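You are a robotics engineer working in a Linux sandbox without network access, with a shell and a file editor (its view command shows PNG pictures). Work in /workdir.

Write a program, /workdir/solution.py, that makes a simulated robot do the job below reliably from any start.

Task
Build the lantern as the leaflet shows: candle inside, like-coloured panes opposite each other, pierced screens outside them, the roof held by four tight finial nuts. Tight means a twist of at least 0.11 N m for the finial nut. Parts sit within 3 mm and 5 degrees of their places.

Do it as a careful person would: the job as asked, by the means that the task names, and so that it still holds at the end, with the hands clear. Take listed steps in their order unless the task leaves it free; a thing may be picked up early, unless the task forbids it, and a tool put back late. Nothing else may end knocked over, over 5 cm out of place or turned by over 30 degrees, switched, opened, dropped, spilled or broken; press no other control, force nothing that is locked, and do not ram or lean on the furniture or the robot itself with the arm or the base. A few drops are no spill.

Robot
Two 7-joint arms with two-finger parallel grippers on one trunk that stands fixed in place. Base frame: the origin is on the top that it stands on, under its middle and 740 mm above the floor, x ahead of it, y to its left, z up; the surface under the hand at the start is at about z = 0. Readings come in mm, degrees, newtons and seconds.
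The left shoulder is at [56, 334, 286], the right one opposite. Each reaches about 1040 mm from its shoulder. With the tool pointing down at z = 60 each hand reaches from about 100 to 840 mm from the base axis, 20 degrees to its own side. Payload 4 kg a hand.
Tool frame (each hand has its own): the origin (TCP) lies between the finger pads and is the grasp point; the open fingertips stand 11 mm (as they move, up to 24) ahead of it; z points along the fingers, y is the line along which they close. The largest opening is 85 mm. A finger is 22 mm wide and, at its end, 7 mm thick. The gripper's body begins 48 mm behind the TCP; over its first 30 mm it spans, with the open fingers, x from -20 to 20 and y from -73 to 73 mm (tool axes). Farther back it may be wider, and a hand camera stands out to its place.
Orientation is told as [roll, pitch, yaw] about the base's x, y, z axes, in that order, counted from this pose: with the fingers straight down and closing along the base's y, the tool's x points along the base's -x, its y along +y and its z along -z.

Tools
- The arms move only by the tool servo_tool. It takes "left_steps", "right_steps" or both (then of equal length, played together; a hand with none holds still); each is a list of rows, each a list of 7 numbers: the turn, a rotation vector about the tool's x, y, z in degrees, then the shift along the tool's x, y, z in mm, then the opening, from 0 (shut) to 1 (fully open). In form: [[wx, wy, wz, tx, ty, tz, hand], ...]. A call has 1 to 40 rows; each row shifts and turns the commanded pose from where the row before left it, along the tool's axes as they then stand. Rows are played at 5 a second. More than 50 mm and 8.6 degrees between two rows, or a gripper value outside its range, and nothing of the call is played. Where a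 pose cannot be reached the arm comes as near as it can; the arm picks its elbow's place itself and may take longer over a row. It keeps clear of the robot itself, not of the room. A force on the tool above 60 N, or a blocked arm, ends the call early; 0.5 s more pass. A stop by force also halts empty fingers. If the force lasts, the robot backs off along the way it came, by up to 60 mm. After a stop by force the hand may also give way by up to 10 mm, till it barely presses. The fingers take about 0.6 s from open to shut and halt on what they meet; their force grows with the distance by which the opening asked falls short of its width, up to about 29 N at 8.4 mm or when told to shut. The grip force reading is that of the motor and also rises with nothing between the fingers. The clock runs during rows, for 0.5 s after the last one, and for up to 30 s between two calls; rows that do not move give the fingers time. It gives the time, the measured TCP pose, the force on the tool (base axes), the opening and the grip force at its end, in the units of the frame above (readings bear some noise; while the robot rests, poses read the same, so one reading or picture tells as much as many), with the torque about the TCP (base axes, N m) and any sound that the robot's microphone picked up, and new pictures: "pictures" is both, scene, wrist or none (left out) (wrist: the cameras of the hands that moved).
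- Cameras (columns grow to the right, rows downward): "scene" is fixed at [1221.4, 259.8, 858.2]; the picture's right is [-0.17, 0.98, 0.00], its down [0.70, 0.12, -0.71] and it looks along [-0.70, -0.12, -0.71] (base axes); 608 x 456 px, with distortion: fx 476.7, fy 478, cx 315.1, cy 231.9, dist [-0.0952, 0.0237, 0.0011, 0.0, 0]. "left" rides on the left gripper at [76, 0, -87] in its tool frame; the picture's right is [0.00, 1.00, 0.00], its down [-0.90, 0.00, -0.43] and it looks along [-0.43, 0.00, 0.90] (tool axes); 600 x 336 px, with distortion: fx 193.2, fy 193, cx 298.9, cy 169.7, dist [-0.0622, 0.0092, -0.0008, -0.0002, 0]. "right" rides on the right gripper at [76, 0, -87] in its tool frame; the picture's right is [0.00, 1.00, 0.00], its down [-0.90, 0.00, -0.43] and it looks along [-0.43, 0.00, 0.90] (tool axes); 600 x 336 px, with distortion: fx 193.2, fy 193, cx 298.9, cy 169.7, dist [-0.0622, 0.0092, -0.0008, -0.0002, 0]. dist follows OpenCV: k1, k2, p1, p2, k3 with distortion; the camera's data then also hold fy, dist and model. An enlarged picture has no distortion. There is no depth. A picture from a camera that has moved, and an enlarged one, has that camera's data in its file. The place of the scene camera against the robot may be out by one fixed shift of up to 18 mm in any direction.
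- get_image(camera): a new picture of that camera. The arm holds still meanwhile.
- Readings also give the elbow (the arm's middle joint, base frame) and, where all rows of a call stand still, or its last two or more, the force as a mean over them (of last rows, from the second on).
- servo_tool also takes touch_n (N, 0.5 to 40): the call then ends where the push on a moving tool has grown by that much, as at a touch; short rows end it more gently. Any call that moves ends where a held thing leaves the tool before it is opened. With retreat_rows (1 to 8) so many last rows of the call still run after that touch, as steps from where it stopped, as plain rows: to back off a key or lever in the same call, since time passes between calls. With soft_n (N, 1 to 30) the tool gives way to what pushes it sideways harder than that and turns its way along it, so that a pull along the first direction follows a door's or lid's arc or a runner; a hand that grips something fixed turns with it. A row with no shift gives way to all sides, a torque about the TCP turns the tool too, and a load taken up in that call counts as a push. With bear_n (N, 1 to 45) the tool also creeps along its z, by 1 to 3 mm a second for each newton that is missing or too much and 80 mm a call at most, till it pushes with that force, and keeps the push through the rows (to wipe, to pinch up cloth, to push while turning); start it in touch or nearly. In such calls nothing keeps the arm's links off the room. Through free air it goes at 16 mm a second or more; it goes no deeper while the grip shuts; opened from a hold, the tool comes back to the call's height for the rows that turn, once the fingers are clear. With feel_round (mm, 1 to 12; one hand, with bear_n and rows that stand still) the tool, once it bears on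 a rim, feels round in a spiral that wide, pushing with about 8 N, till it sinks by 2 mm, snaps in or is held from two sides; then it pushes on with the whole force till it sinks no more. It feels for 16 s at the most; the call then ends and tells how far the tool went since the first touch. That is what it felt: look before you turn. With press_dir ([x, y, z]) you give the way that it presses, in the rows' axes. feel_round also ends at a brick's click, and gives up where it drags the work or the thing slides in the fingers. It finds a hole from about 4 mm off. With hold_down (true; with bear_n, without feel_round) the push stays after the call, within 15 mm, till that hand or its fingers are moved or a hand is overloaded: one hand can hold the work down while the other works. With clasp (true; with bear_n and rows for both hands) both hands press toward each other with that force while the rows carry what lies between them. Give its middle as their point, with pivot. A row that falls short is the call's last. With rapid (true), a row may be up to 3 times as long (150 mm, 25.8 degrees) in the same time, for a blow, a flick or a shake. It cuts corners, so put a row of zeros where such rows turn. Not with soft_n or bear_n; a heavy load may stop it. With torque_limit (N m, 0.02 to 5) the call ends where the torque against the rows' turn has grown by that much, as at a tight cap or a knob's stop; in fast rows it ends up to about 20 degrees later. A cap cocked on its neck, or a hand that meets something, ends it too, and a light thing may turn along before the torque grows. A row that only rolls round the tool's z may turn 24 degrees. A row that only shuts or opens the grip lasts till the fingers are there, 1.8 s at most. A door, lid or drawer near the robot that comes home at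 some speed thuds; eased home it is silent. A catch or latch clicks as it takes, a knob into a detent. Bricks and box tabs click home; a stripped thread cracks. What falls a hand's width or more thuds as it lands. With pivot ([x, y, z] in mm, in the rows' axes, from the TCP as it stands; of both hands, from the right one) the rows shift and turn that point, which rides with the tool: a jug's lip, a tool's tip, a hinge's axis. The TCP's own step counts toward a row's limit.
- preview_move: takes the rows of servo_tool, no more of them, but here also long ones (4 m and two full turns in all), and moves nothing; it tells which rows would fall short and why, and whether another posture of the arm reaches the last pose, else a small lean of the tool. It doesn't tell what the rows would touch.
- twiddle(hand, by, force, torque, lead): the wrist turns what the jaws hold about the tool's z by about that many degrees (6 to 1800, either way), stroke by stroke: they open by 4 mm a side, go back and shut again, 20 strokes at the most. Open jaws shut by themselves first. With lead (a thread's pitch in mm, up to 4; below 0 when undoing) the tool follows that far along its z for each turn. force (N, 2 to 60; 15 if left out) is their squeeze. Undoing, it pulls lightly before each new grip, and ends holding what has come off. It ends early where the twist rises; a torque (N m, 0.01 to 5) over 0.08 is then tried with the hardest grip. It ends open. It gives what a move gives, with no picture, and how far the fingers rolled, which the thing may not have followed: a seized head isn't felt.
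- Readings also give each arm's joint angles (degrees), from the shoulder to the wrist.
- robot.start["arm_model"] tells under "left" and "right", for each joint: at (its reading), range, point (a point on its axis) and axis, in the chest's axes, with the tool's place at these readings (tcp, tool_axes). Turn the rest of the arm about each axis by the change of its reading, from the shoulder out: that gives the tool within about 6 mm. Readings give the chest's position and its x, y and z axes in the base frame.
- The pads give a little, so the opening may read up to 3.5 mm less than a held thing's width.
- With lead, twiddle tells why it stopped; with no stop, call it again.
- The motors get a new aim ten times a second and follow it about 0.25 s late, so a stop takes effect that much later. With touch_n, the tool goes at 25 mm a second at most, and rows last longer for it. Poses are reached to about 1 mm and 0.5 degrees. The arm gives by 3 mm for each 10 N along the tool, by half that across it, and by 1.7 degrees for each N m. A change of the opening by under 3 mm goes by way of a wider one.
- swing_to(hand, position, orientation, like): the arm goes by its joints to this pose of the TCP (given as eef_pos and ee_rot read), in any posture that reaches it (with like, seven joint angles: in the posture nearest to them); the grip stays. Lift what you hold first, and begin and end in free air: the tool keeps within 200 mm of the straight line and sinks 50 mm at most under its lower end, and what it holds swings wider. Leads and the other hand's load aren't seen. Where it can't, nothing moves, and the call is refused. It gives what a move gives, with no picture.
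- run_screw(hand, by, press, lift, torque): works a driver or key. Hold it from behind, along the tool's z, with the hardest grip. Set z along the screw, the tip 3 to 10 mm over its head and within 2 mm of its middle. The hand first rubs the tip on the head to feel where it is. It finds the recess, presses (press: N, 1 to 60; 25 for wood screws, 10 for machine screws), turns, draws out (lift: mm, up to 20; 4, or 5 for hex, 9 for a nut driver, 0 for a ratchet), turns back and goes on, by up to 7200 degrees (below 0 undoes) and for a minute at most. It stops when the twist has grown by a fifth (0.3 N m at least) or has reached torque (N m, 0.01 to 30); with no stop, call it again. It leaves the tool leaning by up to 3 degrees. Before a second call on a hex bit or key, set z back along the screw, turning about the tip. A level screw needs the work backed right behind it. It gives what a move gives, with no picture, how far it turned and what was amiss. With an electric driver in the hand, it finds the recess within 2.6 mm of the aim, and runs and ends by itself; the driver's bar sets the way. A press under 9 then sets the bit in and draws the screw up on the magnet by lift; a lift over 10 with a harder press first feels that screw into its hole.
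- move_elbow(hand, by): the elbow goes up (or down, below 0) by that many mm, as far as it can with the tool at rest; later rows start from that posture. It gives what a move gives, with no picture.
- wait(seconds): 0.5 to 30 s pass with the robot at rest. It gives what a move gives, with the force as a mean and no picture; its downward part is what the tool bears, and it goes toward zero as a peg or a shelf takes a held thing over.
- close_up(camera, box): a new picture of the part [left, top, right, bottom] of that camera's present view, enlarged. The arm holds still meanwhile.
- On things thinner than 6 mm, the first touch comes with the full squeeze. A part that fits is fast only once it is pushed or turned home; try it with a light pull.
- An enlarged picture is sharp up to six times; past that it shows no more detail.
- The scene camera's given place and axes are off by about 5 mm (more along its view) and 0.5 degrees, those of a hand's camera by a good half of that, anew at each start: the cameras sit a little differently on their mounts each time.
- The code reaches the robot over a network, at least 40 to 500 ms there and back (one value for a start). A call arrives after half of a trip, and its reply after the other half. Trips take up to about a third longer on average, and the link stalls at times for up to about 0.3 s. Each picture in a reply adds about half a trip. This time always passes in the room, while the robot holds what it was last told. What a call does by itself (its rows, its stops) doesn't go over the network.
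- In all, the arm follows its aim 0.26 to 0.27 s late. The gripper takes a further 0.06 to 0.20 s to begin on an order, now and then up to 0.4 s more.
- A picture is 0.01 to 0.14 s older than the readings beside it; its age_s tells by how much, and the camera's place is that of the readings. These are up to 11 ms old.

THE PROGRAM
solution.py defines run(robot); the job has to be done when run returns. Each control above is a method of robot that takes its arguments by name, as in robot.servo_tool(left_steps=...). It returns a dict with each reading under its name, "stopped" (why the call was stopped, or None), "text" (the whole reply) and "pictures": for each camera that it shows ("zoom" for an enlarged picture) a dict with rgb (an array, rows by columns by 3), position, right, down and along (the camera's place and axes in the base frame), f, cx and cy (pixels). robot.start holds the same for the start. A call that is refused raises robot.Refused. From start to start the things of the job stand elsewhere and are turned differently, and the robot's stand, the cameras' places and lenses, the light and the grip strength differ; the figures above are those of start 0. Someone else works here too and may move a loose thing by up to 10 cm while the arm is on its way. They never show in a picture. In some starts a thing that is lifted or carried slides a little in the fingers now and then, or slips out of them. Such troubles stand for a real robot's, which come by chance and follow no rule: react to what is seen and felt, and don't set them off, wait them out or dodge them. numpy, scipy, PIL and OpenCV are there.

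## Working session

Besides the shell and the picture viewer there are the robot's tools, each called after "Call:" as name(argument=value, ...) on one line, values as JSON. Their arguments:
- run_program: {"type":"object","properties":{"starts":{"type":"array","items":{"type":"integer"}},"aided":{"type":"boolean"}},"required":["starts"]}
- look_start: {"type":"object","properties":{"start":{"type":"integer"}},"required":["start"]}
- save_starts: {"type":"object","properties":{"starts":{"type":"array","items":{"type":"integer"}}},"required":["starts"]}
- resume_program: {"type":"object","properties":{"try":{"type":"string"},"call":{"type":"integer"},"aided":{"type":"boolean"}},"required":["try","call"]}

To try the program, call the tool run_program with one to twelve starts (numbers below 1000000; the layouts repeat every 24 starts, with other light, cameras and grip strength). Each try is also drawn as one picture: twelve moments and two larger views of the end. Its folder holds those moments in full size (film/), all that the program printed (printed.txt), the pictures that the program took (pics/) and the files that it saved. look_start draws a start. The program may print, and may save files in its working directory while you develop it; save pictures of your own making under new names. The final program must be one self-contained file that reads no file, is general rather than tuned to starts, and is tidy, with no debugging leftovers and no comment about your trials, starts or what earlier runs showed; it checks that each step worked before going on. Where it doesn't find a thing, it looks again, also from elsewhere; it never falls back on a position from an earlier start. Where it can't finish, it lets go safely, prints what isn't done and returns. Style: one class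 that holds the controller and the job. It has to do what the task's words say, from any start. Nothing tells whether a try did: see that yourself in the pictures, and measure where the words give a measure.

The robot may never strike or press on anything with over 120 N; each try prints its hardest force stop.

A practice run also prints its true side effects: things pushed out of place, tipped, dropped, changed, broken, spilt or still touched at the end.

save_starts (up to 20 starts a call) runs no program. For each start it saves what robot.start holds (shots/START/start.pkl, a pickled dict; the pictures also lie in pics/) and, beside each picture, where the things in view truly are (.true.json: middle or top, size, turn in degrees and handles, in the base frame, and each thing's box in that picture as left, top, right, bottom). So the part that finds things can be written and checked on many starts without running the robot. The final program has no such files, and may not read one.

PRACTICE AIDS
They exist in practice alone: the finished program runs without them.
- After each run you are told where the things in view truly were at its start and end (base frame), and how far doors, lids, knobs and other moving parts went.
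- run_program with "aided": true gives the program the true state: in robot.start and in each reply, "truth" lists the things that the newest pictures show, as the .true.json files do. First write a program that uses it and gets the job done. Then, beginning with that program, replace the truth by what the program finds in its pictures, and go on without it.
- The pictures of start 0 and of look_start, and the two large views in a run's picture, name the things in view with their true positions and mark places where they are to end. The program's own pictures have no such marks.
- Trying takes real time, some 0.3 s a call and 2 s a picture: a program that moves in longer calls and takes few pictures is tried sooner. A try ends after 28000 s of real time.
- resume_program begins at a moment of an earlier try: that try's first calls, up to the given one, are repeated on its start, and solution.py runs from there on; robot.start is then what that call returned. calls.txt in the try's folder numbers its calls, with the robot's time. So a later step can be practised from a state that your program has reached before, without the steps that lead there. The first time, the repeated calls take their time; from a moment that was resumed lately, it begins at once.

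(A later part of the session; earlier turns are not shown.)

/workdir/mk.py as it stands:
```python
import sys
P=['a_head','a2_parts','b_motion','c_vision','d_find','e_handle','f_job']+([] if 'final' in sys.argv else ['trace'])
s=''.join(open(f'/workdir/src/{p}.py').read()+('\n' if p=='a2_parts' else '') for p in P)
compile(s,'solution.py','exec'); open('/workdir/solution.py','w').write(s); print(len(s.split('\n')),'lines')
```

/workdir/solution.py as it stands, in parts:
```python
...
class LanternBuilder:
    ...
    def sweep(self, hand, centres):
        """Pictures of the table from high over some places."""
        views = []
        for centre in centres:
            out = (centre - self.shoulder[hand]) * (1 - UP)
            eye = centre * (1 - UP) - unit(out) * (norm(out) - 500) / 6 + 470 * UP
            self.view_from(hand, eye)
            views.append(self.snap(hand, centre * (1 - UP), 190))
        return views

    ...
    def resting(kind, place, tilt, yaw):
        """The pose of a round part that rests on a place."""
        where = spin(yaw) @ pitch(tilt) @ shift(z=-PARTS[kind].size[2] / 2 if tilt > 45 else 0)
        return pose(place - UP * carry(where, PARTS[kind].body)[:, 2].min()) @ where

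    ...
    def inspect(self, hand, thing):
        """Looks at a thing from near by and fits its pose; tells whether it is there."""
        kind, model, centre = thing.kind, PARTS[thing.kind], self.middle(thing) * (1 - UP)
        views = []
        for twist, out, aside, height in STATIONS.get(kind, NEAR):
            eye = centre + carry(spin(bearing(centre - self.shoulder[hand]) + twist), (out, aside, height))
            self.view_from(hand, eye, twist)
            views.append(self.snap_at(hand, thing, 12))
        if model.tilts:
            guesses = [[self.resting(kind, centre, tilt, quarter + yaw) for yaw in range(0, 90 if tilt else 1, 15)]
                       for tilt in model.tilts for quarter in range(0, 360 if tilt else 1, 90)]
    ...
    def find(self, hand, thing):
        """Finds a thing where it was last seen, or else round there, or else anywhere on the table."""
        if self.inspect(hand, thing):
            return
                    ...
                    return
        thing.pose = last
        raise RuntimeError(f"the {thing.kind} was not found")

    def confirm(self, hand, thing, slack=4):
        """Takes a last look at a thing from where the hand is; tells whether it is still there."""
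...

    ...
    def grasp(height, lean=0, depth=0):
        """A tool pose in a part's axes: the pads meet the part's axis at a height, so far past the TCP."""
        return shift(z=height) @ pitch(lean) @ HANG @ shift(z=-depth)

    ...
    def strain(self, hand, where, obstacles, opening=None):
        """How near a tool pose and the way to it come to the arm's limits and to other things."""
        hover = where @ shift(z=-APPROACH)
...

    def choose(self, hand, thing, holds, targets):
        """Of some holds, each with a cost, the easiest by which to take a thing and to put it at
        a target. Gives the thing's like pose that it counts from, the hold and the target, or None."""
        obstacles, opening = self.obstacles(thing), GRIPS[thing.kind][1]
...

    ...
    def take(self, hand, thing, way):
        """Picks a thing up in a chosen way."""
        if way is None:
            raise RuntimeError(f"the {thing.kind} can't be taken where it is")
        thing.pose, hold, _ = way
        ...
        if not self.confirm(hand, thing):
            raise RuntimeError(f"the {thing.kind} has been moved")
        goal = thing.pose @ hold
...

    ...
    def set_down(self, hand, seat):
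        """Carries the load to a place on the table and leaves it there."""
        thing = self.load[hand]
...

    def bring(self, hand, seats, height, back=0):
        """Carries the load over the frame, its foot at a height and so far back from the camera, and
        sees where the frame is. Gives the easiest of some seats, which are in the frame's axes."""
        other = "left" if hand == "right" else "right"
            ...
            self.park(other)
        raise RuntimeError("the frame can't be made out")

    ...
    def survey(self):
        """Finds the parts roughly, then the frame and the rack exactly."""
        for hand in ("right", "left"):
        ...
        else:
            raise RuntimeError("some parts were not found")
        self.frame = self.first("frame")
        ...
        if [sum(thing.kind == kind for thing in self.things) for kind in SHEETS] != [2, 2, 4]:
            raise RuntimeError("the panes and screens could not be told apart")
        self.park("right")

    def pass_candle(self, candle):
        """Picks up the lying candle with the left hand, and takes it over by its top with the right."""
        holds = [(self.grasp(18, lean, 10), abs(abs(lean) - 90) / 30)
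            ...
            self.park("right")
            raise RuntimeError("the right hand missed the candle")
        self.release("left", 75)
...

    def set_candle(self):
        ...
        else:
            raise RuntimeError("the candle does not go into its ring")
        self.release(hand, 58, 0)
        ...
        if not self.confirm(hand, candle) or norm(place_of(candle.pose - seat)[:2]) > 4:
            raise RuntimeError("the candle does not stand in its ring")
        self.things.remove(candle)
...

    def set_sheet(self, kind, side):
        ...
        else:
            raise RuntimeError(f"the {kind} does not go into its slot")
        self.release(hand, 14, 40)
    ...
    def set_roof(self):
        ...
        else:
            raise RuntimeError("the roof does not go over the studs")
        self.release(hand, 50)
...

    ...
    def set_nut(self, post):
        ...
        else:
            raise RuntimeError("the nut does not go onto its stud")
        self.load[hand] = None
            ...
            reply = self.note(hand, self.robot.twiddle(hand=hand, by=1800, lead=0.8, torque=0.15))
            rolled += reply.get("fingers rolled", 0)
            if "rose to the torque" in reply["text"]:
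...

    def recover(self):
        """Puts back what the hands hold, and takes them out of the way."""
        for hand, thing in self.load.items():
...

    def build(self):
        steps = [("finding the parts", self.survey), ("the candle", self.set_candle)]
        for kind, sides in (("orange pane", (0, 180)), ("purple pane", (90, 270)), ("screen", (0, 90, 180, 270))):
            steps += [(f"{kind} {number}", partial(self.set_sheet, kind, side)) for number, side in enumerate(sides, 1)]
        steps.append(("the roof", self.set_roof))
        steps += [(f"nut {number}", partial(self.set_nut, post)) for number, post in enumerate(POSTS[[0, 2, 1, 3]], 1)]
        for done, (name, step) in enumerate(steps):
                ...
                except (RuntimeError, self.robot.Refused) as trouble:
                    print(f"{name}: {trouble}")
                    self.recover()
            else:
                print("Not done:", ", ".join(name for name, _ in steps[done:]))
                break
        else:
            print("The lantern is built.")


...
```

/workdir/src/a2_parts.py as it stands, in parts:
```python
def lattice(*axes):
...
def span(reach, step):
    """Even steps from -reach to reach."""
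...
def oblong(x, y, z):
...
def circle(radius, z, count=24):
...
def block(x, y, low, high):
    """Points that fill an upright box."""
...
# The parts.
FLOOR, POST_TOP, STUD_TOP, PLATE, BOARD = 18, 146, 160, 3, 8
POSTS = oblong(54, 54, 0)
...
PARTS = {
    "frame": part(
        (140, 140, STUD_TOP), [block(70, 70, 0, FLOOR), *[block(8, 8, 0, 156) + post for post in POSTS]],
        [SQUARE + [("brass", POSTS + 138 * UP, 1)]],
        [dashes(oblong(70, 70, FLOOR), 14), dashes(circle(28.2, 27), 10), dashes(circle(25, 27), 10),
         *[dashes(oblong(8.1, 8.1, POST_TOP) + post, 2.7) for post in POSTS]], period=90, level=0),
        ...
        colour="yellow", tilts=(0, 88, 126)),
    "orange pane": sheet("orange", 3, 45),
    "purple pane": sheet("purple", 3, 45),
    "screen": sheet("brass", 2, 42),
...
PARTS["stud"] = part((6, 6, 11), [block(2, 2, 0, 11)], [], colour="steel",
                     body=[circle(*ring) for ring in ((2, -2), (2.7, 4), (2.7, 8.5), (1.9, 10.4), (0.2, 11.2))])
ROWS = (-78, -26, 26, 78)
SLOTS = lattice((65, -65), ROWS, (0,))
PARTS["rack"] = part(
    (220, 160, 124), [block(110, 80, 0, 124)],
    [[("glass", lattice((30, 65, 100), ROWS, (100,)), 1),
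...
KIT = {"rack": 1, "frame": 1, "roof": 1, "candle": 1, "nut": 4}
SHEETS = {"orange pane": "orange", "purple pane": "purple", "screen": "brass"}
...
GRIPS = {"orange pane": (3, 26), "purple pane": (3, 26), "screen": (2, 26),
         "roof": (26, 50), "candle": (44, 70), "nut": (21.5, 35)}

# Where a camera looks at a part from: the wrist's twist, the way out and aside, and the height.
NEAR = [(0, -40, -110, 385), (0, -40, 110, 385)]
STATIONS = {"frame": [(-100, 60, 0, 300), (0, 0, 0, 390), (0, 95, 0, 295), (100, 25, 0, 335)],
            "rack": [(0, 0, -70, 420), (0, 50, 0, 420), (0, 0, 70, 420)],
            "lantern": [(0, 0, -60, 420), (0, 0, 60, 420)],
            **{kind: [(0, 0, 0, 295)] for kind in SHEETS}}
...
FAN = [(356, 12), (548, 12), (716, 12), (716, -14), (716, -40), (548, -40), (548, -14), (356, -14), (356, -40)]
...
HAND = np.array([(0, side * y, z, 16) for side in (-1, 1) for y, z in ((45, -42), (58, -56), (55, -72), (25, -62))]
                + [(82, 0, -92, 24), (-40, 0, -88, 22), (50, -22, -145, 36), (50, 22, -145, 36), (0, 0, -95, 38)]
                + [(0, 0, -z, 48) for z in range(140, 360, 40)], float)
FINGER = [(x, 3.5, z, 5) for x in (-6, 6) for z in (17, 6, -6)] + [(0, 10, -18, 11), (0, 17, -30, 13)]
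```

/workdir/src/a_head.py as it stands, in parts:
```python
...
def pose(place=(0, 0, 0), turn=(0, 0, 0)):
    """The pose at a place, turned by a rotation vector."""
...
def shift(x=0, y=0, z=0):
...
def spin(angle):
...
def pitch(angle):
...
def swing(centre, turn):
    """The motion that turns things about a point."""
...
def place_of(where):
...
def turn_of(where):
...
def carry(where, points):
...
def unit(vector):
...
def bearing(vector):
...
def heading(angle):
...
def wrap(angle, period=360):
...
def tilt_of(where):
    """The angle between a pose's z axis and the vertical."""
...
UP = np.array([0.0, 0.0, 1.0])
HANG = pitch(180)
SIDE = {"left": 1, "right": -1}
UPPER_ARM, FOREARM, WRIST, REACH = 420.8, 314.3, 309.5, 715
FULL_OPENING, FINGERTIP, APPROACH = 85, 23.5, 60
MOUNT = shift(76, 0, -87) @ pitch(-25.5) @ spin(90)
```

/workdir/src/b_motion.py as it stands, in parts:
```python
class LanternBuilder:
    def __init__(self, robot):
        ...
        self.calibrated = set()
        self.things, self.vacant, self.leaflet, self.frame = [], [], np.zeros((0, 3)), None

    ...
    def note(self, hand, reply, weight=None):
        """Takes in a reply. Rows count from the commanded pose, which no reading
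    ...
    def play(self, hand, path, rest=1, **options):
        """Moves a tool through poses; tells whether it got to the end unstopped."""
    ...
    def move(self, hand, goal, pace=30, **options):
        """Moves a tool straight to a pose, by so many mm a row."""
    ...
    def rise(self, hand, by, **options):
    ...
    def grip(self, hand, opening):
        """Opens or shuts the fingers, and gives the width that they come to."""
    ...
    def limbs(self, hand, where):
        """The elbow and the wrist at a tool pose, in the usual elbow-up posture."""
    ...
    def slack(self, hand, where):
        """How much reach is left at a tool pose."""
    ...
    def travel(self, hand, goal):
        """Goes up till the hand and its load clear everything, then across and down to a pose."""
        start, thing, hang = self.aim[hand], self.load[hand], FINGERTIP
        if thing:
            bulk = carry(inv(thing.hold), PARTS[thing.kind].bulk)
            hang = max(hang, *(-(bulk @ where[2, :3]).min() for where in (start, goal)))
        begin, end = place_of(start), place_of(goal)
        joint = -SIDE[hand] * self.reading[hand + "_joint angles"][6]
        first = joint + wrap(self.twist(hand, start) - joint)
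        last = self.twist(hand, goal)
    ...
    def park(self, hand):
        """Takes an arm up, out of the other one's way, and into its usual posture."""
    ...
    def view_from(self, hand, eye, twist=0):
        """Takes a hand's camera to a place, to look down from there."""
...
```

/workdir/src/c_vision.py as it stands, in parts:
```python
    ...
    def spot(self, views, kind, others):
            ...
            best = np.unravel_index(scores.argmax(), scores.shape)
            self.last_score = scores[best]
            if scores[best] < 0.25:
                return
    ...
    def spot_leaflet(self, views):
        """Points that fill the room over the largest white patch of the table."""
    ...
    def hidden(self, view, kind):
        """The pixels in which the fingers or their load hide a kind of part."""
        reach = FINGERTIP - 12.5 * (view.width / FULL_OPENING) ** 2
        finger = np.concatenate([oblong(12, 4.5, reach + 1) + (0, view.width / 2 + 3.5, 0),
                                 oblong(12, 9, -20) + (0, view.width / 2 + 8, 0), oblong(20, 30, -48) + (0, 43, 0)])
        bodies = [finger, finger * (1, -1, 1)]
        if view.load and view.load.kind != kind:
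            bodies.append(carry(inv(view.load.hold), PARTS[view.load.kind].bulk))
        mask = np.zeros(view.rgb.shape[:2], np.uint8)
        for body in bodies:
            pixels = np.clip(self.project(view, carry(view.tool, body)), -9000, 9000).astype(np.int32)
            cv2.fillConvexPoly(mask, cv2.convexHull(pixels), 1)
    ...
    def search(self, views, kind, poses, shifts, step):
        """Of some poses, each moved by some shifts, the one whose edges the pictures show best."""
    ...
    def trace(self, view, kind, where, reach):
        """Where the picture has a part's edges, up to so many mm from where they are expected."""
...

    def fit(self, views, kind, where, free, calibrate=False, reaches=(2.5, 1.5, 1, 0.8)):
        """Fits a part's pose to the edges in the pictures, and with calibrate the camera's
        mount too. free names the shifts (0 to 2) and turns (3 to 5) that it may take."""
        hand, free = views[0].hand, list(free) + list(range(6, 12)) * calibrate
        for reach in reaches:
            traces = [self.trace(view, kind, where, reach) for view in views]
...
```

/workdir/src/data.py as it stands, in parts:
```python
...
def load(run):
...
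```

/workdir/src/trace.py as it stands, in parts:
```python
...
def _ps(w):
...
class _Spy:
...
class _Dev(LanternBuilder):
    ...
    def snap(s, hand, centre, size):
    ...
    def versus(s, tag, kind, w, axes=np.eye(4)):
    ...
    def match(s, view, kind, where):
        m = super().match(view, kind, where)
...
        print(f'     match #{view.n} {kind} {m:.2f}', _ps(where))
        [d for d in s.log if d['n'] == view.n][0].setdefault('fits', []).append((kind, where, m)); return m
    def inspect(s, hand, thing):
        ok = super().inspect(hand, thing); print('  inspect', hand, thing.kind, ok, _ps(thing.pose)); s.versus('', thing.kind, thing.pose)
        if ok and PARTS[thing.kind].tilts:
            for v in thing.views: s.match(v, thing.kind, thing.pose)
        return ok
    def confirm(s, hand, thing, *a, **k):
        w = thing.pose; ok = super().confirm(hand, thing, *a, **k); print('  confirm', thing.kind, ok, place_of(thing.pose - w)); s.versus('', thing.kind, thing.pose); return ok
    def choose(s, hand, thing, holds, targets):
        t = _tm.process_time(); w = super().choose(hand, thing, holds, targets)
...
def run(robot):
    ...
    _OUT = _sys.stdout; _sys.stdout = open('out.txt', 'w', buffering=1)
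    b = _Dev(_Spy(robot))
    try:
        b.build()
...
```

View /workdir/pics/m.png

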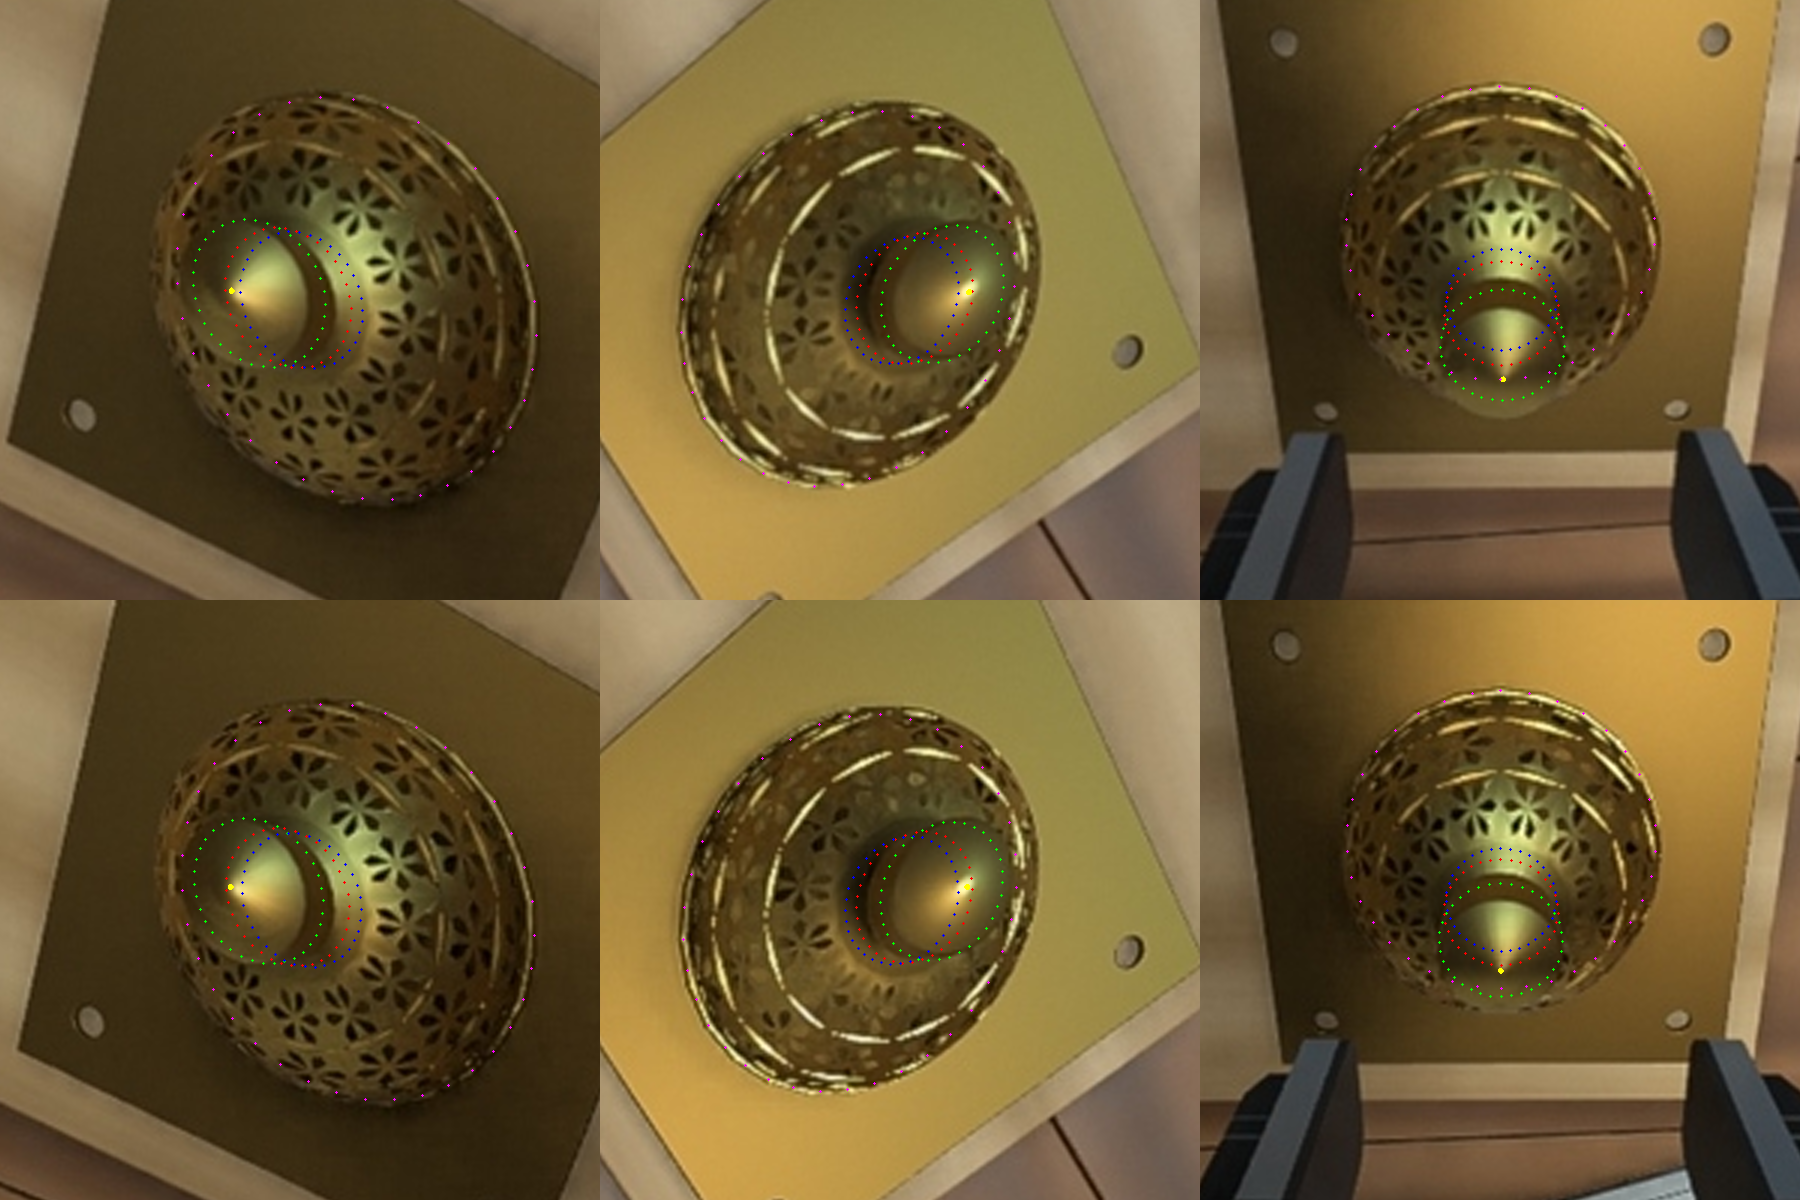

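```bash
cd /workdir && cp -r src src_v1 && python3 - <<'EOF'
def sub(f,a,b):
    s=open(f).read(); assert s.count(a)==1,(f,a,s.count(a)); open(f,'w').write(s.replace(a,b))
f='src/a_head.py'
sub(f,'''MOUNT = shift(76, 0, -87) @ pitch(-25.5) @ spin(90)
''','''MOUNT = shift(76, 0, -87) @ pitch(-25.5) @ spin(90)


def finger_reach(opening):
    """How far the fingertips stand ahead of the TCP."""
    return FINGERTIP - 12.5 * (opening / FULL_OPENING) ** 2
''')
f='src/a2_parts.py'
sub(f,"((2, -2), (2.7, 4), (2.7, 8.5), (1.9, 10.4), (0.2, 11.2))","((2, 0), (2.7, 6), (2.7, 10.5), (1.9, 12.4), (0.2, 13.2))")
sub(f,"(220, 160, 124), [block(110, 80, 0, 124)],","(220, 160, 124), [block(120, 100, 0, 22)],")
sub(f,"FLOOR, POST_TOP, STUD_TOP, PLATE, BOARD = 18, 146, 160, 3, 8","FLOOR, POST_TOP, THREAD_TOP, STUD_TOP, PLATE, BOARD = 18, 146, 154.5, 160, 3, 8")
f='src/c_vision.py'
sub(f,"            self.last_score = scores[best]\n","")
sub(f,"        reach = FINGERTIP - 12.5 * (view.width / FULL_OPENING) ** 2\n","")
sub(f,"oblong(12, 4.5, reach + 1)","oblong(12, 4.5, finger_reach(view.width) + 1)")
sub(f,'''        if view.load and view.load.kind != kind:
            bodies.append(carry(inv(view.load.hold), PARTS[view.load.kind].bulk))
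''','''        if view.load and view.load.kind != kind:
            bodies.append(carry(inv(view.load.hold), PARTS[view.load.kind].bulk))
        elif view.load and kind in SHEETS:
            bodies = []
''')
f='src/b_motion.py'
sub(f,"self.things, self.vacant, self.leaflet, self.frame = [], [], np.zeros((0, 3)), None","self.things, self.clearing, self.leaflet, self.frame = [], [], np.zeros((0, 3)), None")
sub(f,'''        start, thing, hang = self.aim[hand], self.load[hand], FINGERTIP
        if thing:
            bulk = carry(inv(thing.hold), PARTS[thing.kind].bulk)
            hang = max(hang, *(-(bulk @ where[2, :3]).min() for where in (start, goal)))
''','''        start, thing, hang = self.aim[hand], self.load[hand], FINGERTIP
        if norm(place_of(goal - start)[:2]) < 15 and norm(turn_of(inv(start) @ goal)) < 8:
            hang = -np.inf
        elif thing:
            bulk = carry(inv(thing.hold), PARTS[thing.kind].bulk)
            hang = SLIDE + max(-(bulk @ where[2, :3]).min() for where in (start, goal))
''')
sub('src/a_head.py',"FULL_OPENING, FINGERTIP, APPROACH = 85, 23.5, 60","FULL_OPENING, FINGERTIP, APPROACH, SLIDE = 85, 23.5, 60, 15")
EOF
cat > src/d_find.py <<'EOF'

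    # ---- Finding things ----

    def sweep(self, hand, centres):
        """Pictures of the table from high over some places."""
        views = []
        for centre in centres:
            out = (centre - self.shoulder[hand]) * (1 - UP)
            eye = centre * (1 - UP) - unit(out) * (norm(out) - 500) / 6 + 470 * UP
            self.view_from(hand, eye)
            views.append(self.snap(hand, centre * (1 - UP), 190))
        return views

    def fan(self, hand, turn=0):
        return [self.shoulder[hand] + radius * heading(SIDE[hand] * (angle + turn)) for radius, angle in FAN]

    @staticmethod
    def underside(kind, where):
        """The height of a part's lowest point."""
        return carry(where, PARTS[kind].body if PARTS[kind].tilts else PARTS[kind].bulk)[:, 2].min()

    def resting(self, kind, place, tilt, yaw):
        """The pose of a round part that rests on a place."""
        where = spin(yaw) @ pitch(tilt) @ shift(z=-PARTS[kind].size[2] / 2 if tilt > 45 else 0)
        return pose(place - UP * self.underside(kind, where)) @ where

    @staticmethod
    def middle(thing):
        return carry(thing.pose, UP * PARTS[thing.kind].size[2] / 2)

    @staticmethod
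    def freedoms(kind, where):
        """The shifts and turns that a resting part shows."""
        return [0, 1] if len(PARTS[kind].body) and tilt_of(where) < 45 else [0, 1, 5]

    @staticmethod
    def align(kind, where, like):
        """Of the like poses of an upright part, the one that is turned least from another pose."""
        turn = bearing(like[:, 0]) - bearing(where[:, 0])
        return where @ spin(turn - wrap(turn, PARTS[kind].period))

    def snap_at(self, hand, thing, margin):
        size = PARTS[thing.kind].size
        if size[2] > 100:
            return self.snap(hand, carry(thing.pose, UP * min(size[2] - 10, 149)), 0.55 * size[0] + margin)
        return self.snap(hand, self.middle(thing), 0.62 * size.max() + margin)

    def locate_round(self, views, kind, centre):
        """The pose of a round part near a place: it may stand or lie, on the table or on a board."""
        fits = []
        for tilt in PARTS[kind].tilts:
            for yaws in np.arange(0, 360, 15).reshape(4, -1) if tilt else [[0]]:
                where = self.search(views, kind, [self.resting(kind, centre, tilt, yaw) for yaw in yaws],
                                    lattice(span(21, 3), span(21, 3), (0, BOARD)), 3)
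                where = self.fit(views, kind, where, [2, *self.freedoms(kind, where)], (6, 4.5, 3, 1.2))
                height = self.underside(kind, where)
                where = shift(z=BOARD * (height > BOARD / 2) - height) @ where
                fits.append(self.fit(views, kind, where, self.freedoms(kind, where), (2, 1.2, 0.8)))
        where = max(fits, key=lambda where: sum(self.match(view, kind, where) for view in views))
        if kind == "candle" and tilt_of(where) > 45:
            flame = lattice((0,), (-1, 1), range(70, 82, 2))
            where = max((where, where @ shift(z=65) @ pitch(180)),
                        key=lambda end: self.share(views, "brass", carry(end, flame)[None]).mean())
        return where

    def locate_square(self, views, kind, rough, calibrate):
        """The pose of an upright part with corners, from a rough one."""
        step = 1 if kind in SHEETS else 2.5
        where = self.search(views, kind, [rough @ spin(angle) for angle in span(7, 1.2)],
                            lattice(span(6 * step, step), span(6 * step, step), (0,)), step)
        reaches = (7, 6, 5, 4, 3, 2, 1.2, 0.8) if calibrate else (2 * step, 1.5 * step, step, 1.2, 0.8)
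        free = [0, 1, 5] + [2] * (kind == "roof") + MOUNT_FREEDOMS * calibrate
        return self.align(kind, self.fit(views, kind, where, free, reaches), rough)

    def inspect(self, hand, thing, turn=0):
        """Looks at a thing from near by and fits its pose; tells whether it is there.
        A hand's first sight of the frame also shows how its camera sits on its mount."""
        kind, centre, views = thing.kind, self.middle(thing) * (1 - UP), []
        for twist, out, aside, height in STATIONS.get(kind, NEAR):
            way = spin(bearing(centre - self.shoulder[hand]) + twist + turn)
            self.view_from(hand, centre + carry(way, (out, aside, height)), twist)
            views.append(self.snap_at(hand, thing, 12))
        mount, calibrate = self.mount[hand], kind == "frame" and hand not in self.calibrated
        if PARTS[kind].tilts:
            where, enough = self.locate_round(views, kind, centre), 0.46
        else:
            where, enough = self.locate_square(views, kind, thing.pose, calibrate), 0.25 if kind == "rack" else 0.38
        matches = [self.match(view, kind, where) for view in views]
        if np.mean(matches) < enough or min(matches) < 0.6 * enough:
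            self.mount[hand] = mount
            return False
        if calibrate:
            self.calibrated.add(hand)
        thing.pose, thing.views = where, views
        return True

    def find(self, hand, thing):
        """Finds a thing where it was last seen, or else round there, or else anywhere on the table."""
        if self.inspect(hand, thing):
            return
        racked = (*SHEETS, "rack") if thing.kind in SHEETS else ()
        last, others = thing.pose, [other for other in self.things if other is not thing and other.kind not in racked]
        for centres, reach, turn in ((self.middle(thing) + circle(80, 0, 4), 180, 25),
                                     (self.fan(hand, -4), 2000, -25), (self.fan(hand, 6), 2000, 50)):
            spots = self.spot(self.sweep(hand, centres), thing.kind, others)
            for where in islice((spot for spot in spots if norm(place_of(spot - last)) < reach), 2):
                thing.pose = self.align(thing.kind, where, last)
                if self.inspect(hand, thing, turn):
                    return
        thing.pose = last
        raise RuntimeError(f"the {thing.kind} was not found")

    def confirm(self, hand, thing, slack=4, enough=0.3):
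        """Takes a last look at a thing from where the hand is; tells whether it is still there."""
        kind, view = thing.kind, self.snap_at(hand, thing, 14)
        where = self.search([view], kind, [thing.pose], lattice(span(slack, 1), span(slack, 1), (0,)), 1.2)
        where = self.fit([view], kind, where, self.freedoms(kind, where))
        if self.match(view, kind, where) < enough:
            return False
        if thing.views and thing is not self.frame and norm(place_of(where - thing.pose)) < 2.5:
            where = self.fit([*thing.views, view], kind, where, self.freedoms(kind, where))
        thing.pose = where
        return True

    def regard(self, hand, holder=None):
        """Looks at a load between its fingers, notes how it sits now and gives how far it has slid."""
        thing, tool = self.load[holder or hand], self.tool(holder or hand)
        kind, expected = thing.kind, tool @ inv(thing.hold)
        centre, size, free = IN_HAND[kind]
        view = self.snap(hand, carry(expected, centre) - 8 * UP, size)
        poses, shifts = [expected], -UP * np.arange(-3, 32, 0.7)[:, None]
        if kind == "candle":
            poses = [swing(place_of(tool), angle * tool[:3, 1]) @ expected for angle in span(24, 3)]
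            shifts = lattice(span(9, 1.5), (0,), np.arange(-4.5, 24, 1.5)) @ tool[:3, :3].T
        where = self.search([view], kind, poses, shifts, 1.2 if len(free) == 1 else 2)
        where = self.fit([view], kind, where, free, (1, 0.6) if len(free) == 1 else (4, 2.5, 1.5, 1, 0.8))
        if self.match(view, kind, where) < 0.3:
            return 0
        self.seize(holder or hand, thing, where)
        return norm(place_of(where - expected))
EOF
cat > src/e_handle.py <<'EOF'

    # ---- Taking and putting things ----

    @staticmethod
    def grasp(height, lean=0, depth=0):
        """A tool pose in a part's axes: the pads meet the part's axis at a height, so far past the TCP."""
        return shift(z=height) @ pitch(lean) @ HANG @ shift(z=-depth)

    def obstacles(self, but):
        points = [carry(thing.pose, PARTS[thing.kind].bulk) for thing in self.things if thing is not but]
        return cKDTree(np.concatenate([*points, self.leaflet]))

    def strain(self, hand, where, obstacles, opening=None):
        """How near a tool pose and the way to it come to the arm's limits and to other things."""
        hover = where @ shift(z=-APPROACH)
        reach = min(self.slack(hand, where), self.slack(hand, hover) + 5)
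        if reach < 0 or abs(where[2, 1]) > 0.1 or where[2, 2] > -0.4:
            return np.inf
        elbow, wrist = self.limbs(hand, where)
        forearm = unit(wrist - elbow)
        along = forearm @ where[:3, 2]
        outward = (forearm - along * where[:3, 2]) @ unit((wrist - self.shoulder[hand]) * (1 - UP))
        balls = HAND
        if opening:
            balls = np.concatenate([balls, [(x, side * (opening / 2 + y), z, radius) for side in (-1, 1)
                                            for x, y, z, radius in FINGER]])
        centres = np.array([carry(where @ shift(z=-back), balls[:, :3]) for back in (0, APPROACH / 2, APPROACH)])
        gaps = obstacles.query(centres, distance_upper_bound=80)[0] - balls[:, 3]
        margins = np.array([reach / 20, (145 - abs(self.twist(hand, where))) / 90, (along + 0.35) / 0.3,
                            (outward - 0.15) / 0.25, gaps.min() / 15,
                            (centres[0, :len(HAND), 2] - HAND[:, 3] - BOARD).min() / 15])
        return (np.maximum(1 - margins, 0) ** 2).sum() if margins.min() > 0 else np.inf

    def scrape(self, kind, where, hold):
        """How near the fingertips come to what a thing rests on."""
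        tips = carry(where @ hold, oblong(11, 0, finger_reach(GRIPS[kind][0])))
        gap = tips[:, 2].min() - self.underside(kind, where)
        return max(1 - gap / 4, 0) ** 2 if gap > 0.8 else np.inf

    def choose(self, hand, thing, holds, targets=()):
        """Of some holds, each with a cost, the easiest by which to take a thing and to put it at
        a target. Gives the thing's like pose that it counts from, the hold and the target, or None."""
        kind, obstacles = thing.kind, self.obstacles(thing)
        sources = [thing.pose @ spin(angle) for angle in range(0, 360, PARTS[kind].period)]
        best, way = np.inf, None
        for hold, cost in sorted(holds, key=lambda option: option[1]):
            if cost >= best:
                break
            takes = [self.strain(hand, source @ hold, obstacles, GRIPS[kind][1]) + self.scrape(kind, source, hold)
                     for source in sources]
            cost += min(takes)
            if cost < best:
                puts = [self.strain(hand, target @ hold, obstacles) + self.scrape(kind, target, hold)
                        + min(tilt_of(target) % 88, 30) / 20 for target in targets] or [0]
                if cost + min(puts) < best:
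                    best = cost + min(puts)
                    way = sources[np.argmin(takes)], hold, (targets or [None])[np.argmin(puts)]
        return way

    def close_in(self, hand, kind, goal):
        """Goes the last way to a grasp and shuts the fingers, or else backs away with open ones."""
        width, opening = GRIPS[kind]
        self.move(hand, goal @ shift(z=8 - APPROACH), pace=8)
        if not self.move(hand, goal, pace=4, touch_n=5):
            self.move(hand, self.aim[hand] @ shift(z=-1.5))
        if norm(place_of(self.tool(hand) - goal)) > 6 or abs(self.grip(hand, 0) - width) > 1.2 + width / 15:
            self.grip(hand, opening)
            self.move(hand, goal @ shift(z=-APPROACH), pace=10)
            raise RuntimeError(f"the fingers missed the {kind}")

    def take(self, hand, thing, way):
        """Picks a thing up in a chosen way."""
        if way is None:
            raise RuntimeError(f"the {thing.kind} can't be taken where it is")
        thing.pose, hold, _ = way
        self.opening[hand] = GRIPS[thing.kind][1]
        self.travel(hand, thing.pose @ hold @ shift(z=-APPROACH))
        if not self.confirm(hand, thing):
            raise RuntimeError(f"the {thing.kind} has been moved")
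        self.close_in(hand, thing.kind, thing.pose @ hold)
        self.seize(hand, thing, thing.pose)
        self.rise(hand, 20, pace=8)
        if self.regard(hand) > 8:
            self.lower(hand, thing.pose)
            self.release(hand, thing.pose)
            raise RuntimeError(f"the {thing.kind} slid in the fingers")

    def seize(self, hand, thing, where):
        """Notes a thing as held at a pose, but centred and squared between the pads."""
        held = inv(self.tool(hand)) @ where
        axis = held[:3, 2] * (1, 0, 1)
        held = swing(carry(held, UP * place_of(inv(held))[2]),
                     np.degrees(np.cross(held[:3, 2], unit(axis)))) @ held
        if thing.kind in SHEETS:
            held = held @ spin(wrap(bearing(inv(held)[:, 0]), 180))
        thing.hold = inv(shift(y=-held[1, 3]) @ held)
        self.load[hand] = thing

    def gap(self, hand, seat):
        """How far the load is above a seat."""
        return self.tool(hand)[2, 3] - (seat @ self.load[hand].hold)[2, 3]

    def lower(self, hand, seat, near=14, force=5):
        """Lowers the load onto a seat till it touches, slowly for the last mm, and gives the gap."""
        goal = seat @ self.load[hand].hold
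        if self.gap(hand, seat) < near + 2 or self.move(hand, shift(z=near) @ goal, pace=5, touch_n=force):
            self.move(hand, shift(z=-4) @ goal, pace=1.5, touch_n=force)
        return self.gap(hand, seat)

    def release(self, hand, seat, opening=None, back=APPROACH):
        """Lets go of the load at a seat and draws the fingers away from it."""
        thing, self.load[hand] = self.load[hand], None
        thing.pose, thing.views = seat, []
        self.grip(hand, opening or GRIPS[thing.kind][1])
        self.move(hand, self.aim[hand] @ shift(z=-back), pace=10)

    def set_down(self, hand, seat):
        """Carries the load to a place on the table and leaves it there."""
        self.travel(hand, shift(z=45) @ seat @ self.load[hand].hold)
        self.regard(hand)
        self.move(hand, shift(z=35) @ seat @ self.load[hand].hold, pace=5, touch_n=5)
        self.lower(hand, seat)
        self.release(hand, seat)

    def bring(self, hand, seats, height, back=0):
        """Carries the load over the frame, its foot at a height and so far back from the camera, and
        sees where the frame is. Gives the easiest of some seats, which are in the frame's axes."""
        other = "left" if hand == "right" else "right"
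        hold = self.load[hand].hold
        for _ in range(3):
            obstacles = self.obstacles(self.load[hand])
            seat = min(seats, key=lambda seat: (self.strain(hand, self.frame.pose @ seat @ hold, obstacles),
                                                abs(self.twist(hand, self.frame.pose @ seat @ hold))))
            goal = shift(z=height - seat[2, 3]) @ self.frame.pose @ seat @ hold
            self.travel(hand, pose(-back * goal[:3, 0]) @ goal)
            if self.confirm(hand, self.frame):
                return self.frame.pose @ seat
            self.park(hand)
            self.find(other, self.frame)
            self.park(other)
        raise RuntimeError("the frame can't be made out")
EOF
python3 - <<'EOF'
def sub(f,a,b):
    s=open(f).read(); assert s.count(a)==1,(f,a,s.count(a)); open(f,'w').write(s.replace(a,b))
f='/workdir/src/c_vision.py'
sub(f,'''    def fit(self, views, kind, where, free, calibrate=False, reaches=(2.5, 1.5, 1, 0.8)):
        """Fits a part's pose to the edges in the pictures, and with calibrate the camera's
        mount too. free names the shifts (0 to 2) and turns (3 to 5) that it may take."""
        hand, free = views[0].hand, list(free) + list(range(6, 12)) * calibrate
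''','''    def fit(self, views, kind, where, free, reaches=(1.5, 1, 0.8)):
        """Fits a part's pose to the edges in the pictures. free names the shifts (0 to 2)
        and turns (3 to 5) that it may take, and those of the camera on its mount (6 to 11)."""
        hand = views[0].hand
''')
f='/workdir/src/a2_parts.py'
sub(f,'''# Where a camera looks''','''# For each part in a hand: the middle and the radius of what shows, and the ways in which it can slide.
IN_HAND = {"roof": ((0, 0, 0), 80, [0, 1, 2, 5]), "candle": ((0, 0, 40), 55, [0, 1, 2, 3, 4, 5]),
           "nut": ((0, 0, 15), 28, [2]), **{kind: ((0, 0, 124), 45, [2]) for kind in SHEETS}}
MOUNT_FREEDOMS = [6, 7, 8, 9, 10, 11]

# Where a camera looks''')
EOF
cat > src/f_job.py <<'EOF'

    # ---- The job ----

    def first(self, kind):
        return next(thing for thing in self.things if thing.kind == kind)

    def survey(self):
        """Finds the parts roughly, then the frame and the rack exactly."""
        for hand in ("right", "left"):
            self.park(hand)
        self.ceiling, views = 175, []
        for turn in (0, -6, 6):
            views += self.sweep("left", self.fan("left", turn))
            self.things, self.leaflet = [], self.spot_leaflet(views)
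            for kind, count in KIT.items():
                self.things += [SimpleNamespace(kind=kind, pose=where, views=[])
                                for where in islice(self.spot(views, kind, self.things), count)]
            if len(self.things) == sum(KIT.values()):
                break
        else:
            raise RuntimeError("some parts were not found")
        self.frame, rack = self.first("frame"), self.first("rack")
        self.find("left", self.frame)
        self.park("left")
        self.find("right", self.frame)
        self.find("right", rack)
        for slot in SLOTS:
            where = rack.pose @ pose(slot)
            face = carry(where, lattice(span(36, 12), (0,), (70, 100)))[None]
            kind = max(SHEETS, key=lambda kind: self.share(views + rack.views, SHEETS[kind], face).mean())
            self.things.append(SimpleNamespace(kind=kind, pose=where, views=[]))
        if [sum(thing.kind == kind for thing in self.things) for kind in SHEETS] != [2, 2, 4]:
            raise RuntimeError("the panes and screens could not be told apart")
        self.park("right")

    def pass_candle(self, candle):
        """Picks up the lying candle with the left hand, and takes it over by its top with the right."""
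        holds = [(self.grasp(20, lean, depth), abs(abs(lean) - 90) / 30 + depth / 10)
                 for lean in (*range(-120, -70, 5), *range(75, 125, 5)) for depth in (3, 6, 10)]
        self.take("left", candle, self.choose("left", candle, holds))
        meeting = pose((430, 20, 290), (45, 0, 0)) @ spin(90)
        meeting = min((meeting @ spin(angle) for angle in (0, 180)), key=lambda where: (where @ candle.hold)[2, 2])
        self.travel("left", meeting @ candle.hold)
        hold = min((spin(angle) @ self.grasp(56) for angle in (0, 180)), key=lambda hold: (meeting @ hold)[2, 0])
        self.opening["right"] = GRIPS["candle"][1]
        self.travel("right", meeting @ hold @ shift(z=-APPROACH - 20))
        self.regard("right", "left")
        where = self.tool("left") @ inv(candle.hold)
        where = where @ spin(bearing((inv(where) @ meeting)[:, 0]))
        self.close_in("right", "candle", where @ hold)
        self.seize("right", candle, where)
        places = [place_of(self.frame.pose) * share + self.shoulder["left"] * (1 - UP) * (1 - share)
                  for share in (0.4, 0.5, 0.6)]
        obstacles = self.obstacles(candle)
        aside = min((pose(place) @ spin(angle) for place in places for angle in range(0, 360, 45)),
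                    key=lambda seat: self.strain("right", seat @ candle.hold, obstacles, GRIPS["candle"][1]))
        self.release("left", aside, 75)
        self.park("left")

    def set_candle(self):
        candle, hand = self.first("candle"), "left"
        seats = [shift(z=FLOOR) @ spin(angle) for angle in range(0, 360, 90)]
        self.find(hand, candle)
        if tilt_of(candle.pose) > 45:
            self.pass_candle(candle)
            hand = "right"
        else:
            holds = [(self.grasp(height, lean, 10), abs(lean) / 15 + height / 40)
                     for lean in range(-30, 31, 2) for height in (44, 56)]
            self.take(hand, candle, self.choose(hand, candle, holds, [self.frame.pose @ seat for seat in seats]))
        for _ in range(4):
            seat = self.bring(hand, seats, 180)
            self.regard(hand)
            self.move(hand, shift(z=150) @ seat @ candle.hold, pace=5)
            if abs(self.lower(hand, seat)) < 4.5:
                break
            self.rise(hand, 180 - FLOOR, pace=15)
        else:
            raise RuntimeError("the candle does not go into its ring")
        self.release(hand, seat, 58, 0)
        self.rise(hand, 130, pace=15)
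        if not self.confirm(hand, candle) or norm(place_of(candle.pose - seat)) > 4:
            raise RuntimeError("the candle does not stand in its ring")
        self.things.remove(candle)
        self.park(hand)

    def set_sheet(self, kind, side):
        """Leads a sheet into its slots and presses it home. No finger fits between
        a screen and its pane, so a screen slides down the last part by itself."""
        sheet, hand = self.first(kind), "right"
        seats = [spin(side) @ shift(0, 57.9 if kind == "screen" else 50.8, FLOOR) @ spin(angle) for angle in (0, 180)]
        self.find(hand, sheet)
        self.take(hand, sheet, self.choose(hand, sheet, [(self.grasp(105), 0)]))
        for nudge in ((0, 0), (0, 1.2), (0, -1.2), (2, 0), (-2, 0)):
            seat = self.bring(hand, seats, 185) @ shift(*nudge)
            self.regard(hand)
            self.move(hand, shift(z=162 - FLOOR) @ seat @ sheet.hold, pace=5)
            if self.move(hand, shift(z=112) @ seat @ sheet.hold, pace=2.5, touch_n=4):
                break
            self.rise(hand, 40, pace=10)
        else:
            raise RuntimeError(f"the {kind} does not go into its slot")
        top = seat @ sheet.hold
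        top[2, 3] = FLOOR + PARTS[kind].size[2] + FINGERTIP
        self.move(hand, shift(z=2) @ top if kind == "screen" else shift(z=1) @ seat @ sheet.hold, pace=5, touch_n=8)
        self.release(hand, seat, 14, 52)
        self.grip(hand, 0)
        if self.move(hand, shift(z=6) @ top, pace=5, touch_n=12):
            self.move(hand, shift(z=-5) @ top, pace=1.5, touch_n=6)
        gap = self.tool(hand)[2, 3] - top[2, 3]
        self.rise(hand, 30)
        if abs(gap) > 3:
            sheet.pose = shift(z=gap) @ seat
            raise RuntimeError(f"the {kind} does not sit in its slot")
        self.things.remove(sheet)

    def set_roof(self):
        roof, hand = self.first("roof"), "left"
        seats = [shift(z=POST_TOP) @ spin(angle) for angle in range(0, 360, 90)]
        self.park("right")
        self.find(hand, roof)
        holds = [(self.grasp(65, lean, 12), abs(lean) / 10) for lean in range(-20, 21, 4)]
        self.take(hand, roof, self.choose(hand, roof, holds, [self.frame.pose @ seat for seat in seats]))
        self.clearing = carry(roof.pose, [(0, 0, 0), *oblong(40, 40, 0)])
        for _ in range(4):
            seat = self.bring(hand, seats, 190, 45)
            self.regard(hand)
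            self.move(hand, shift(z=30) @ seat @ roof.hold, pace=5)
            if abs(self.lower(hand, seat, 30)) < 3.5:
                break
            self.rise(hand, 30, pace=8)
        else:
            raise RuntimeError("the roof does not go over the studs")
        self.release(hand, seat)
        self.things.remove(roof)
        self.frame.kind, self.ceiling = "lantern", 232

    def restage(self, nut):
        """Moves a nut that lies, or stands too far off, to where the roof stood: upright where it can."""
        holds = [(self.grasp(12, lean, depth), (depth - 12) / 5)
                 for lean in range(-160, 161, 4) for depth in (12, 13.5, 15, 17, 18.5, 20)]
        obstacles = self.obstacles(nut)
        places = sorted(self.clearing, key=lambda place: (-min(obstacles.query(place)[0], 70),
                                                          norm(place - self.shoulder["left"])))[:2]
        for tilts in ((0, 10, -10), (88, -88)):
            targets = [self.resting("nut", place, abs(tilt), yaw) @ spin(180 * (tilt < 0))
                       for place in places for tilt in tilts for yaw in range(0, 360, 20)]
            if tilts[0]:
                targets = [target for target in targets
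                           if abs(unit(place_of(target) - self.shoulder["left"]) @ target[:3, 2]) < 0.4]
            way = self.choose("left", nut, holds, targets)
            if way:
                break
        self.take("left", nut, way)
        self.set_down("left", way[2])

    def fetch_nut(self, hand):
        """Takes the nearest loose nut, upright and from straight above."""
        nut = min((thing for thing in self.things if thing.kind == "nut"),
                  key=lambda nut: norm(place_of(nut.pose) - self.shoulder[hand]))
        for _ in range(5):
            self.find(hand, nut)
            way = self.choose(hand, nut, [(self.grasp(24), 0)])
            if way:
                break
            self.restage(nut)
        self.take(hand, nut, way)
        return nut

    def set_nut(self, post):
        hand = "left"
        nut = self.fetch_nut(hand)
        seats = [pose(post + THREAD_TOP * UP) @ spin(angle) for angle in range(0, 360, 15)]
        for _ in range(4):
            seat = self.bring(hand, seats, 200)
            stud = SimpleNamespace(kind="stud", pose=shift(z=POST_TOP + PLATE - THREAD_TOP) @ seat, views=[])
            if self.confirm(hand, stud, 3, 0.55):
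                seat[:2, 3] = stud.pose[:2, 3]
            self.regard(hand)
            self.move(hand, shift(z=24) @ seat @ nut.hold, pace=5)
            if self.lower(hand, seat, 24, 4) < 2.5:
                break
            self.play(hand, [], rest=3, bear_n=8, feel_round=4)
            if self.gap(hand, seat) < 2.5:
                break
            self.rise(hand, 20, pace=8)
        else:
            raise RuntimeError("the nut does not go onto its stud")
        self.release(hand, seat, 30, 0)
        self.things.remove(nut)
        self.rise(hand, THREAD_TOP + 28 - self.tool(hand)[2, 3], pace=3)
        rolled = 0
        for _ in range(6):
            reply = self.note(hand, self.robot.twiddle(hand=hand, by=1800, lead=0.8, torque=0.15))
            rolled += reply["fingers rolled"]
            if reply["stopped"]:
                break
        self.opening[hand] = 35
        self.rise(hand, 70, pace=15)
        self.park(hand)
        print("rolled", rolled, reply["stopped"])

    def recover(self):
        """Puts back what the hands hold, and takes them out of the way."""
        for hand in sorted(SIDE, key=lambda hand: self.load[hand] is not None):
            try:
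                if self.load[hand]:
                    self.set_down(hand, self.load[hand].pose)
                self.park(hand)
            except (RuntimeError, self.robot.Refused) as trouble:
                print(trouble)

    def steps(self):
        yield "finding the parts", self.survey
        yield "the candle", self.set_candle
        for kind, sides in (("orange pane", (0, 180)), ("purple pane", (90, 270)), ("screen", (0, 90, 180, 270))):
            for number, side in enumerate(sides, 1):
                yield f"{kind} {number}", partial(self.set_sheet, kind, side)
        yield "the roof", self.set_roof
        for number, post in enumerate(POSTS[[0, 2, 1, 3]], 1):
            yield f"nut {number}", partial(self.set_nut, post)

    def build(self):
        steps = list(self.steps())
        for done, (name, step) in enumerate(steps):
            for _ in range(4):
                try:
                    step()
                    break
                except (RuntimeError, self.robot.Refused) as trouble:
                    print(f"{name}: {trouble}")
                    self.recover()
            else:
                print("Not done:", ", ".join(name for name, _ in steps[done:]))
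                break
        else:
            print("The lantern is built.")


def run(robot):
    LanternBuilder(robot).build()
EOF
python3 - <<'EOF'
def sub(f,a,b):
    s=open(f).read(); assert s.count(a)==1,(f,a,s.count(a)); open(f,'w').write(s.replace(a,b))
f='/workdir/src/trace.py'
sub(f,"if _sys._getframe(1).f_code.co_qualname.startswith('LanternBuilder.inspect') and PARTS[kind].tilts: return m","if _sys._getframe(1).f_code.co_qualname.startswith('LanternBuilder.locate'): return m")
sub(f,"""    def inspect(s, hand, thing):
        ok = super().inspect(hand, thing); print('  inspect', hand, thing.kind, ok, _ps(thing.pose)); s.versus('', thing.kind, thing.pose)
        if ok and PARTS[thing.kind].tilts:
            for v in thing.views: s.match(v, thing.kind, thing.pose)
        return ok
""","""    def inspect(s, hand, thing, *a):
        ok = super().inspect(hand, thing, *a); print('  inspect', hand, thing.kind, ok, _ps(thing.pose)); s.versus('', thing.kind, thing.pose)
        return ok
    def regard(s, hand, holder=None):
        h = holder or hand; t = s.load[h]; before = s.tool(h) @ inv(t.hold); d = super().regard(hand, holder); w = s.tool(h) @ inv(t.hold)
        s.log[-1]['regard'] = (t.kind, before, s.tool(h))
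        print(f'  regard {t.kind} slid {d:.1f}'); s.versus('AFTER', t.kind, w, s.tool(h)); return d
""")
sub(f,"def choose(s, hand, thing, holds, targets):","def choose(s, hand, thing, holds, targets=()):")
sub(f,"    b = _Dev(_Spy(robot))\n","    b = globals().get('_Exp', _Dev)(_Spy(robot))\n")
sub('/workdir/mk.py',"else ['trace'])","else ['trace']+sys.argv[1:])")
EOF
cat > src/x_nut.py <<'EOF'
class _Exp(_Dev):
    def steps(s):
        S = list(super().steps())
        return [S[0], S[1], S[2], S[6], S[10], ('x', s.exp)]
    def exp(s):
        hand = 'left'; nut = s.fetch_nut(hand)
        seats = [pose(POSTS[0] + THREAD_TOP * UP) @ spin(angle) for angle in range(0, 360, 15)]
        for off in ((2.5, 0), (0, 0), (0, -3), (-2, 2), (0, 0)):
            seat = s.bring(hand, seats, 200)
            stud = SimpleNamespace(kind="stud", pose=shift(z=POST_TOP + PLATE - THREAD_TOP) @ seat, views=[])
            if s.confirm(hand, stud, 3, 0.55): seat[:2, 3] = stud.pose[:2, 3]
            s.regard(hand); seat = seat @ shift(*off); print('OFFSET', off, place_of(seat))
            s.move(hand, shift(z=24) @ seat @ nut.hold, pace=5)
            s.lower(hand, seat, 24, 4)
            s.play(hand, [], rest=3, bear_n=8, feel_round=4); print('GAP', s.gap(hand, seat), {k: v for k, v in s.robot.last.items() if not k.startswith(('left','right','chest','truth','pict','text'))})
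            if off != (0, 0) or s.__dict__.setdefault('k', 0) == 0:
                s.k = s.__dict__.get('k', 0) + (off == (0, 0)); s.rise(hand, 20, pace=8)
        s.release(hand, seat, 30, 0)
        s.rise(hand, THREAD_TOP + 28 - s.tool(hand)[2, 3], pace=3)
        for _ in range(5):
            r = s.note(hand, s.robot.twiddle(hand=hand, by=1800, lead=0.8, torque=0.15))
            if r['stopped'] or 'stopped' in r['text']: break
        print('KEYS', r['stopped'], r['fingers rolled'])
        for q in (.15, .18, .22, .27, .33, .4, .5, .65):
            print('TORQUE', q); r = s.note(hand, s.robot.twiddle(hand=hand, by=120, lead=0.8, torque=q)); print(r['left_ft_torque'])
            if 'crack' in r['text']: break
        s.opening[hand] = 35; s.rise(hand, 70, pace=15); s.snap(hand, carry(s.frame.pose, (0, 0, 150)), 90)
EOF
python3 mk.py x_nut
```

```text
1198 lines
```

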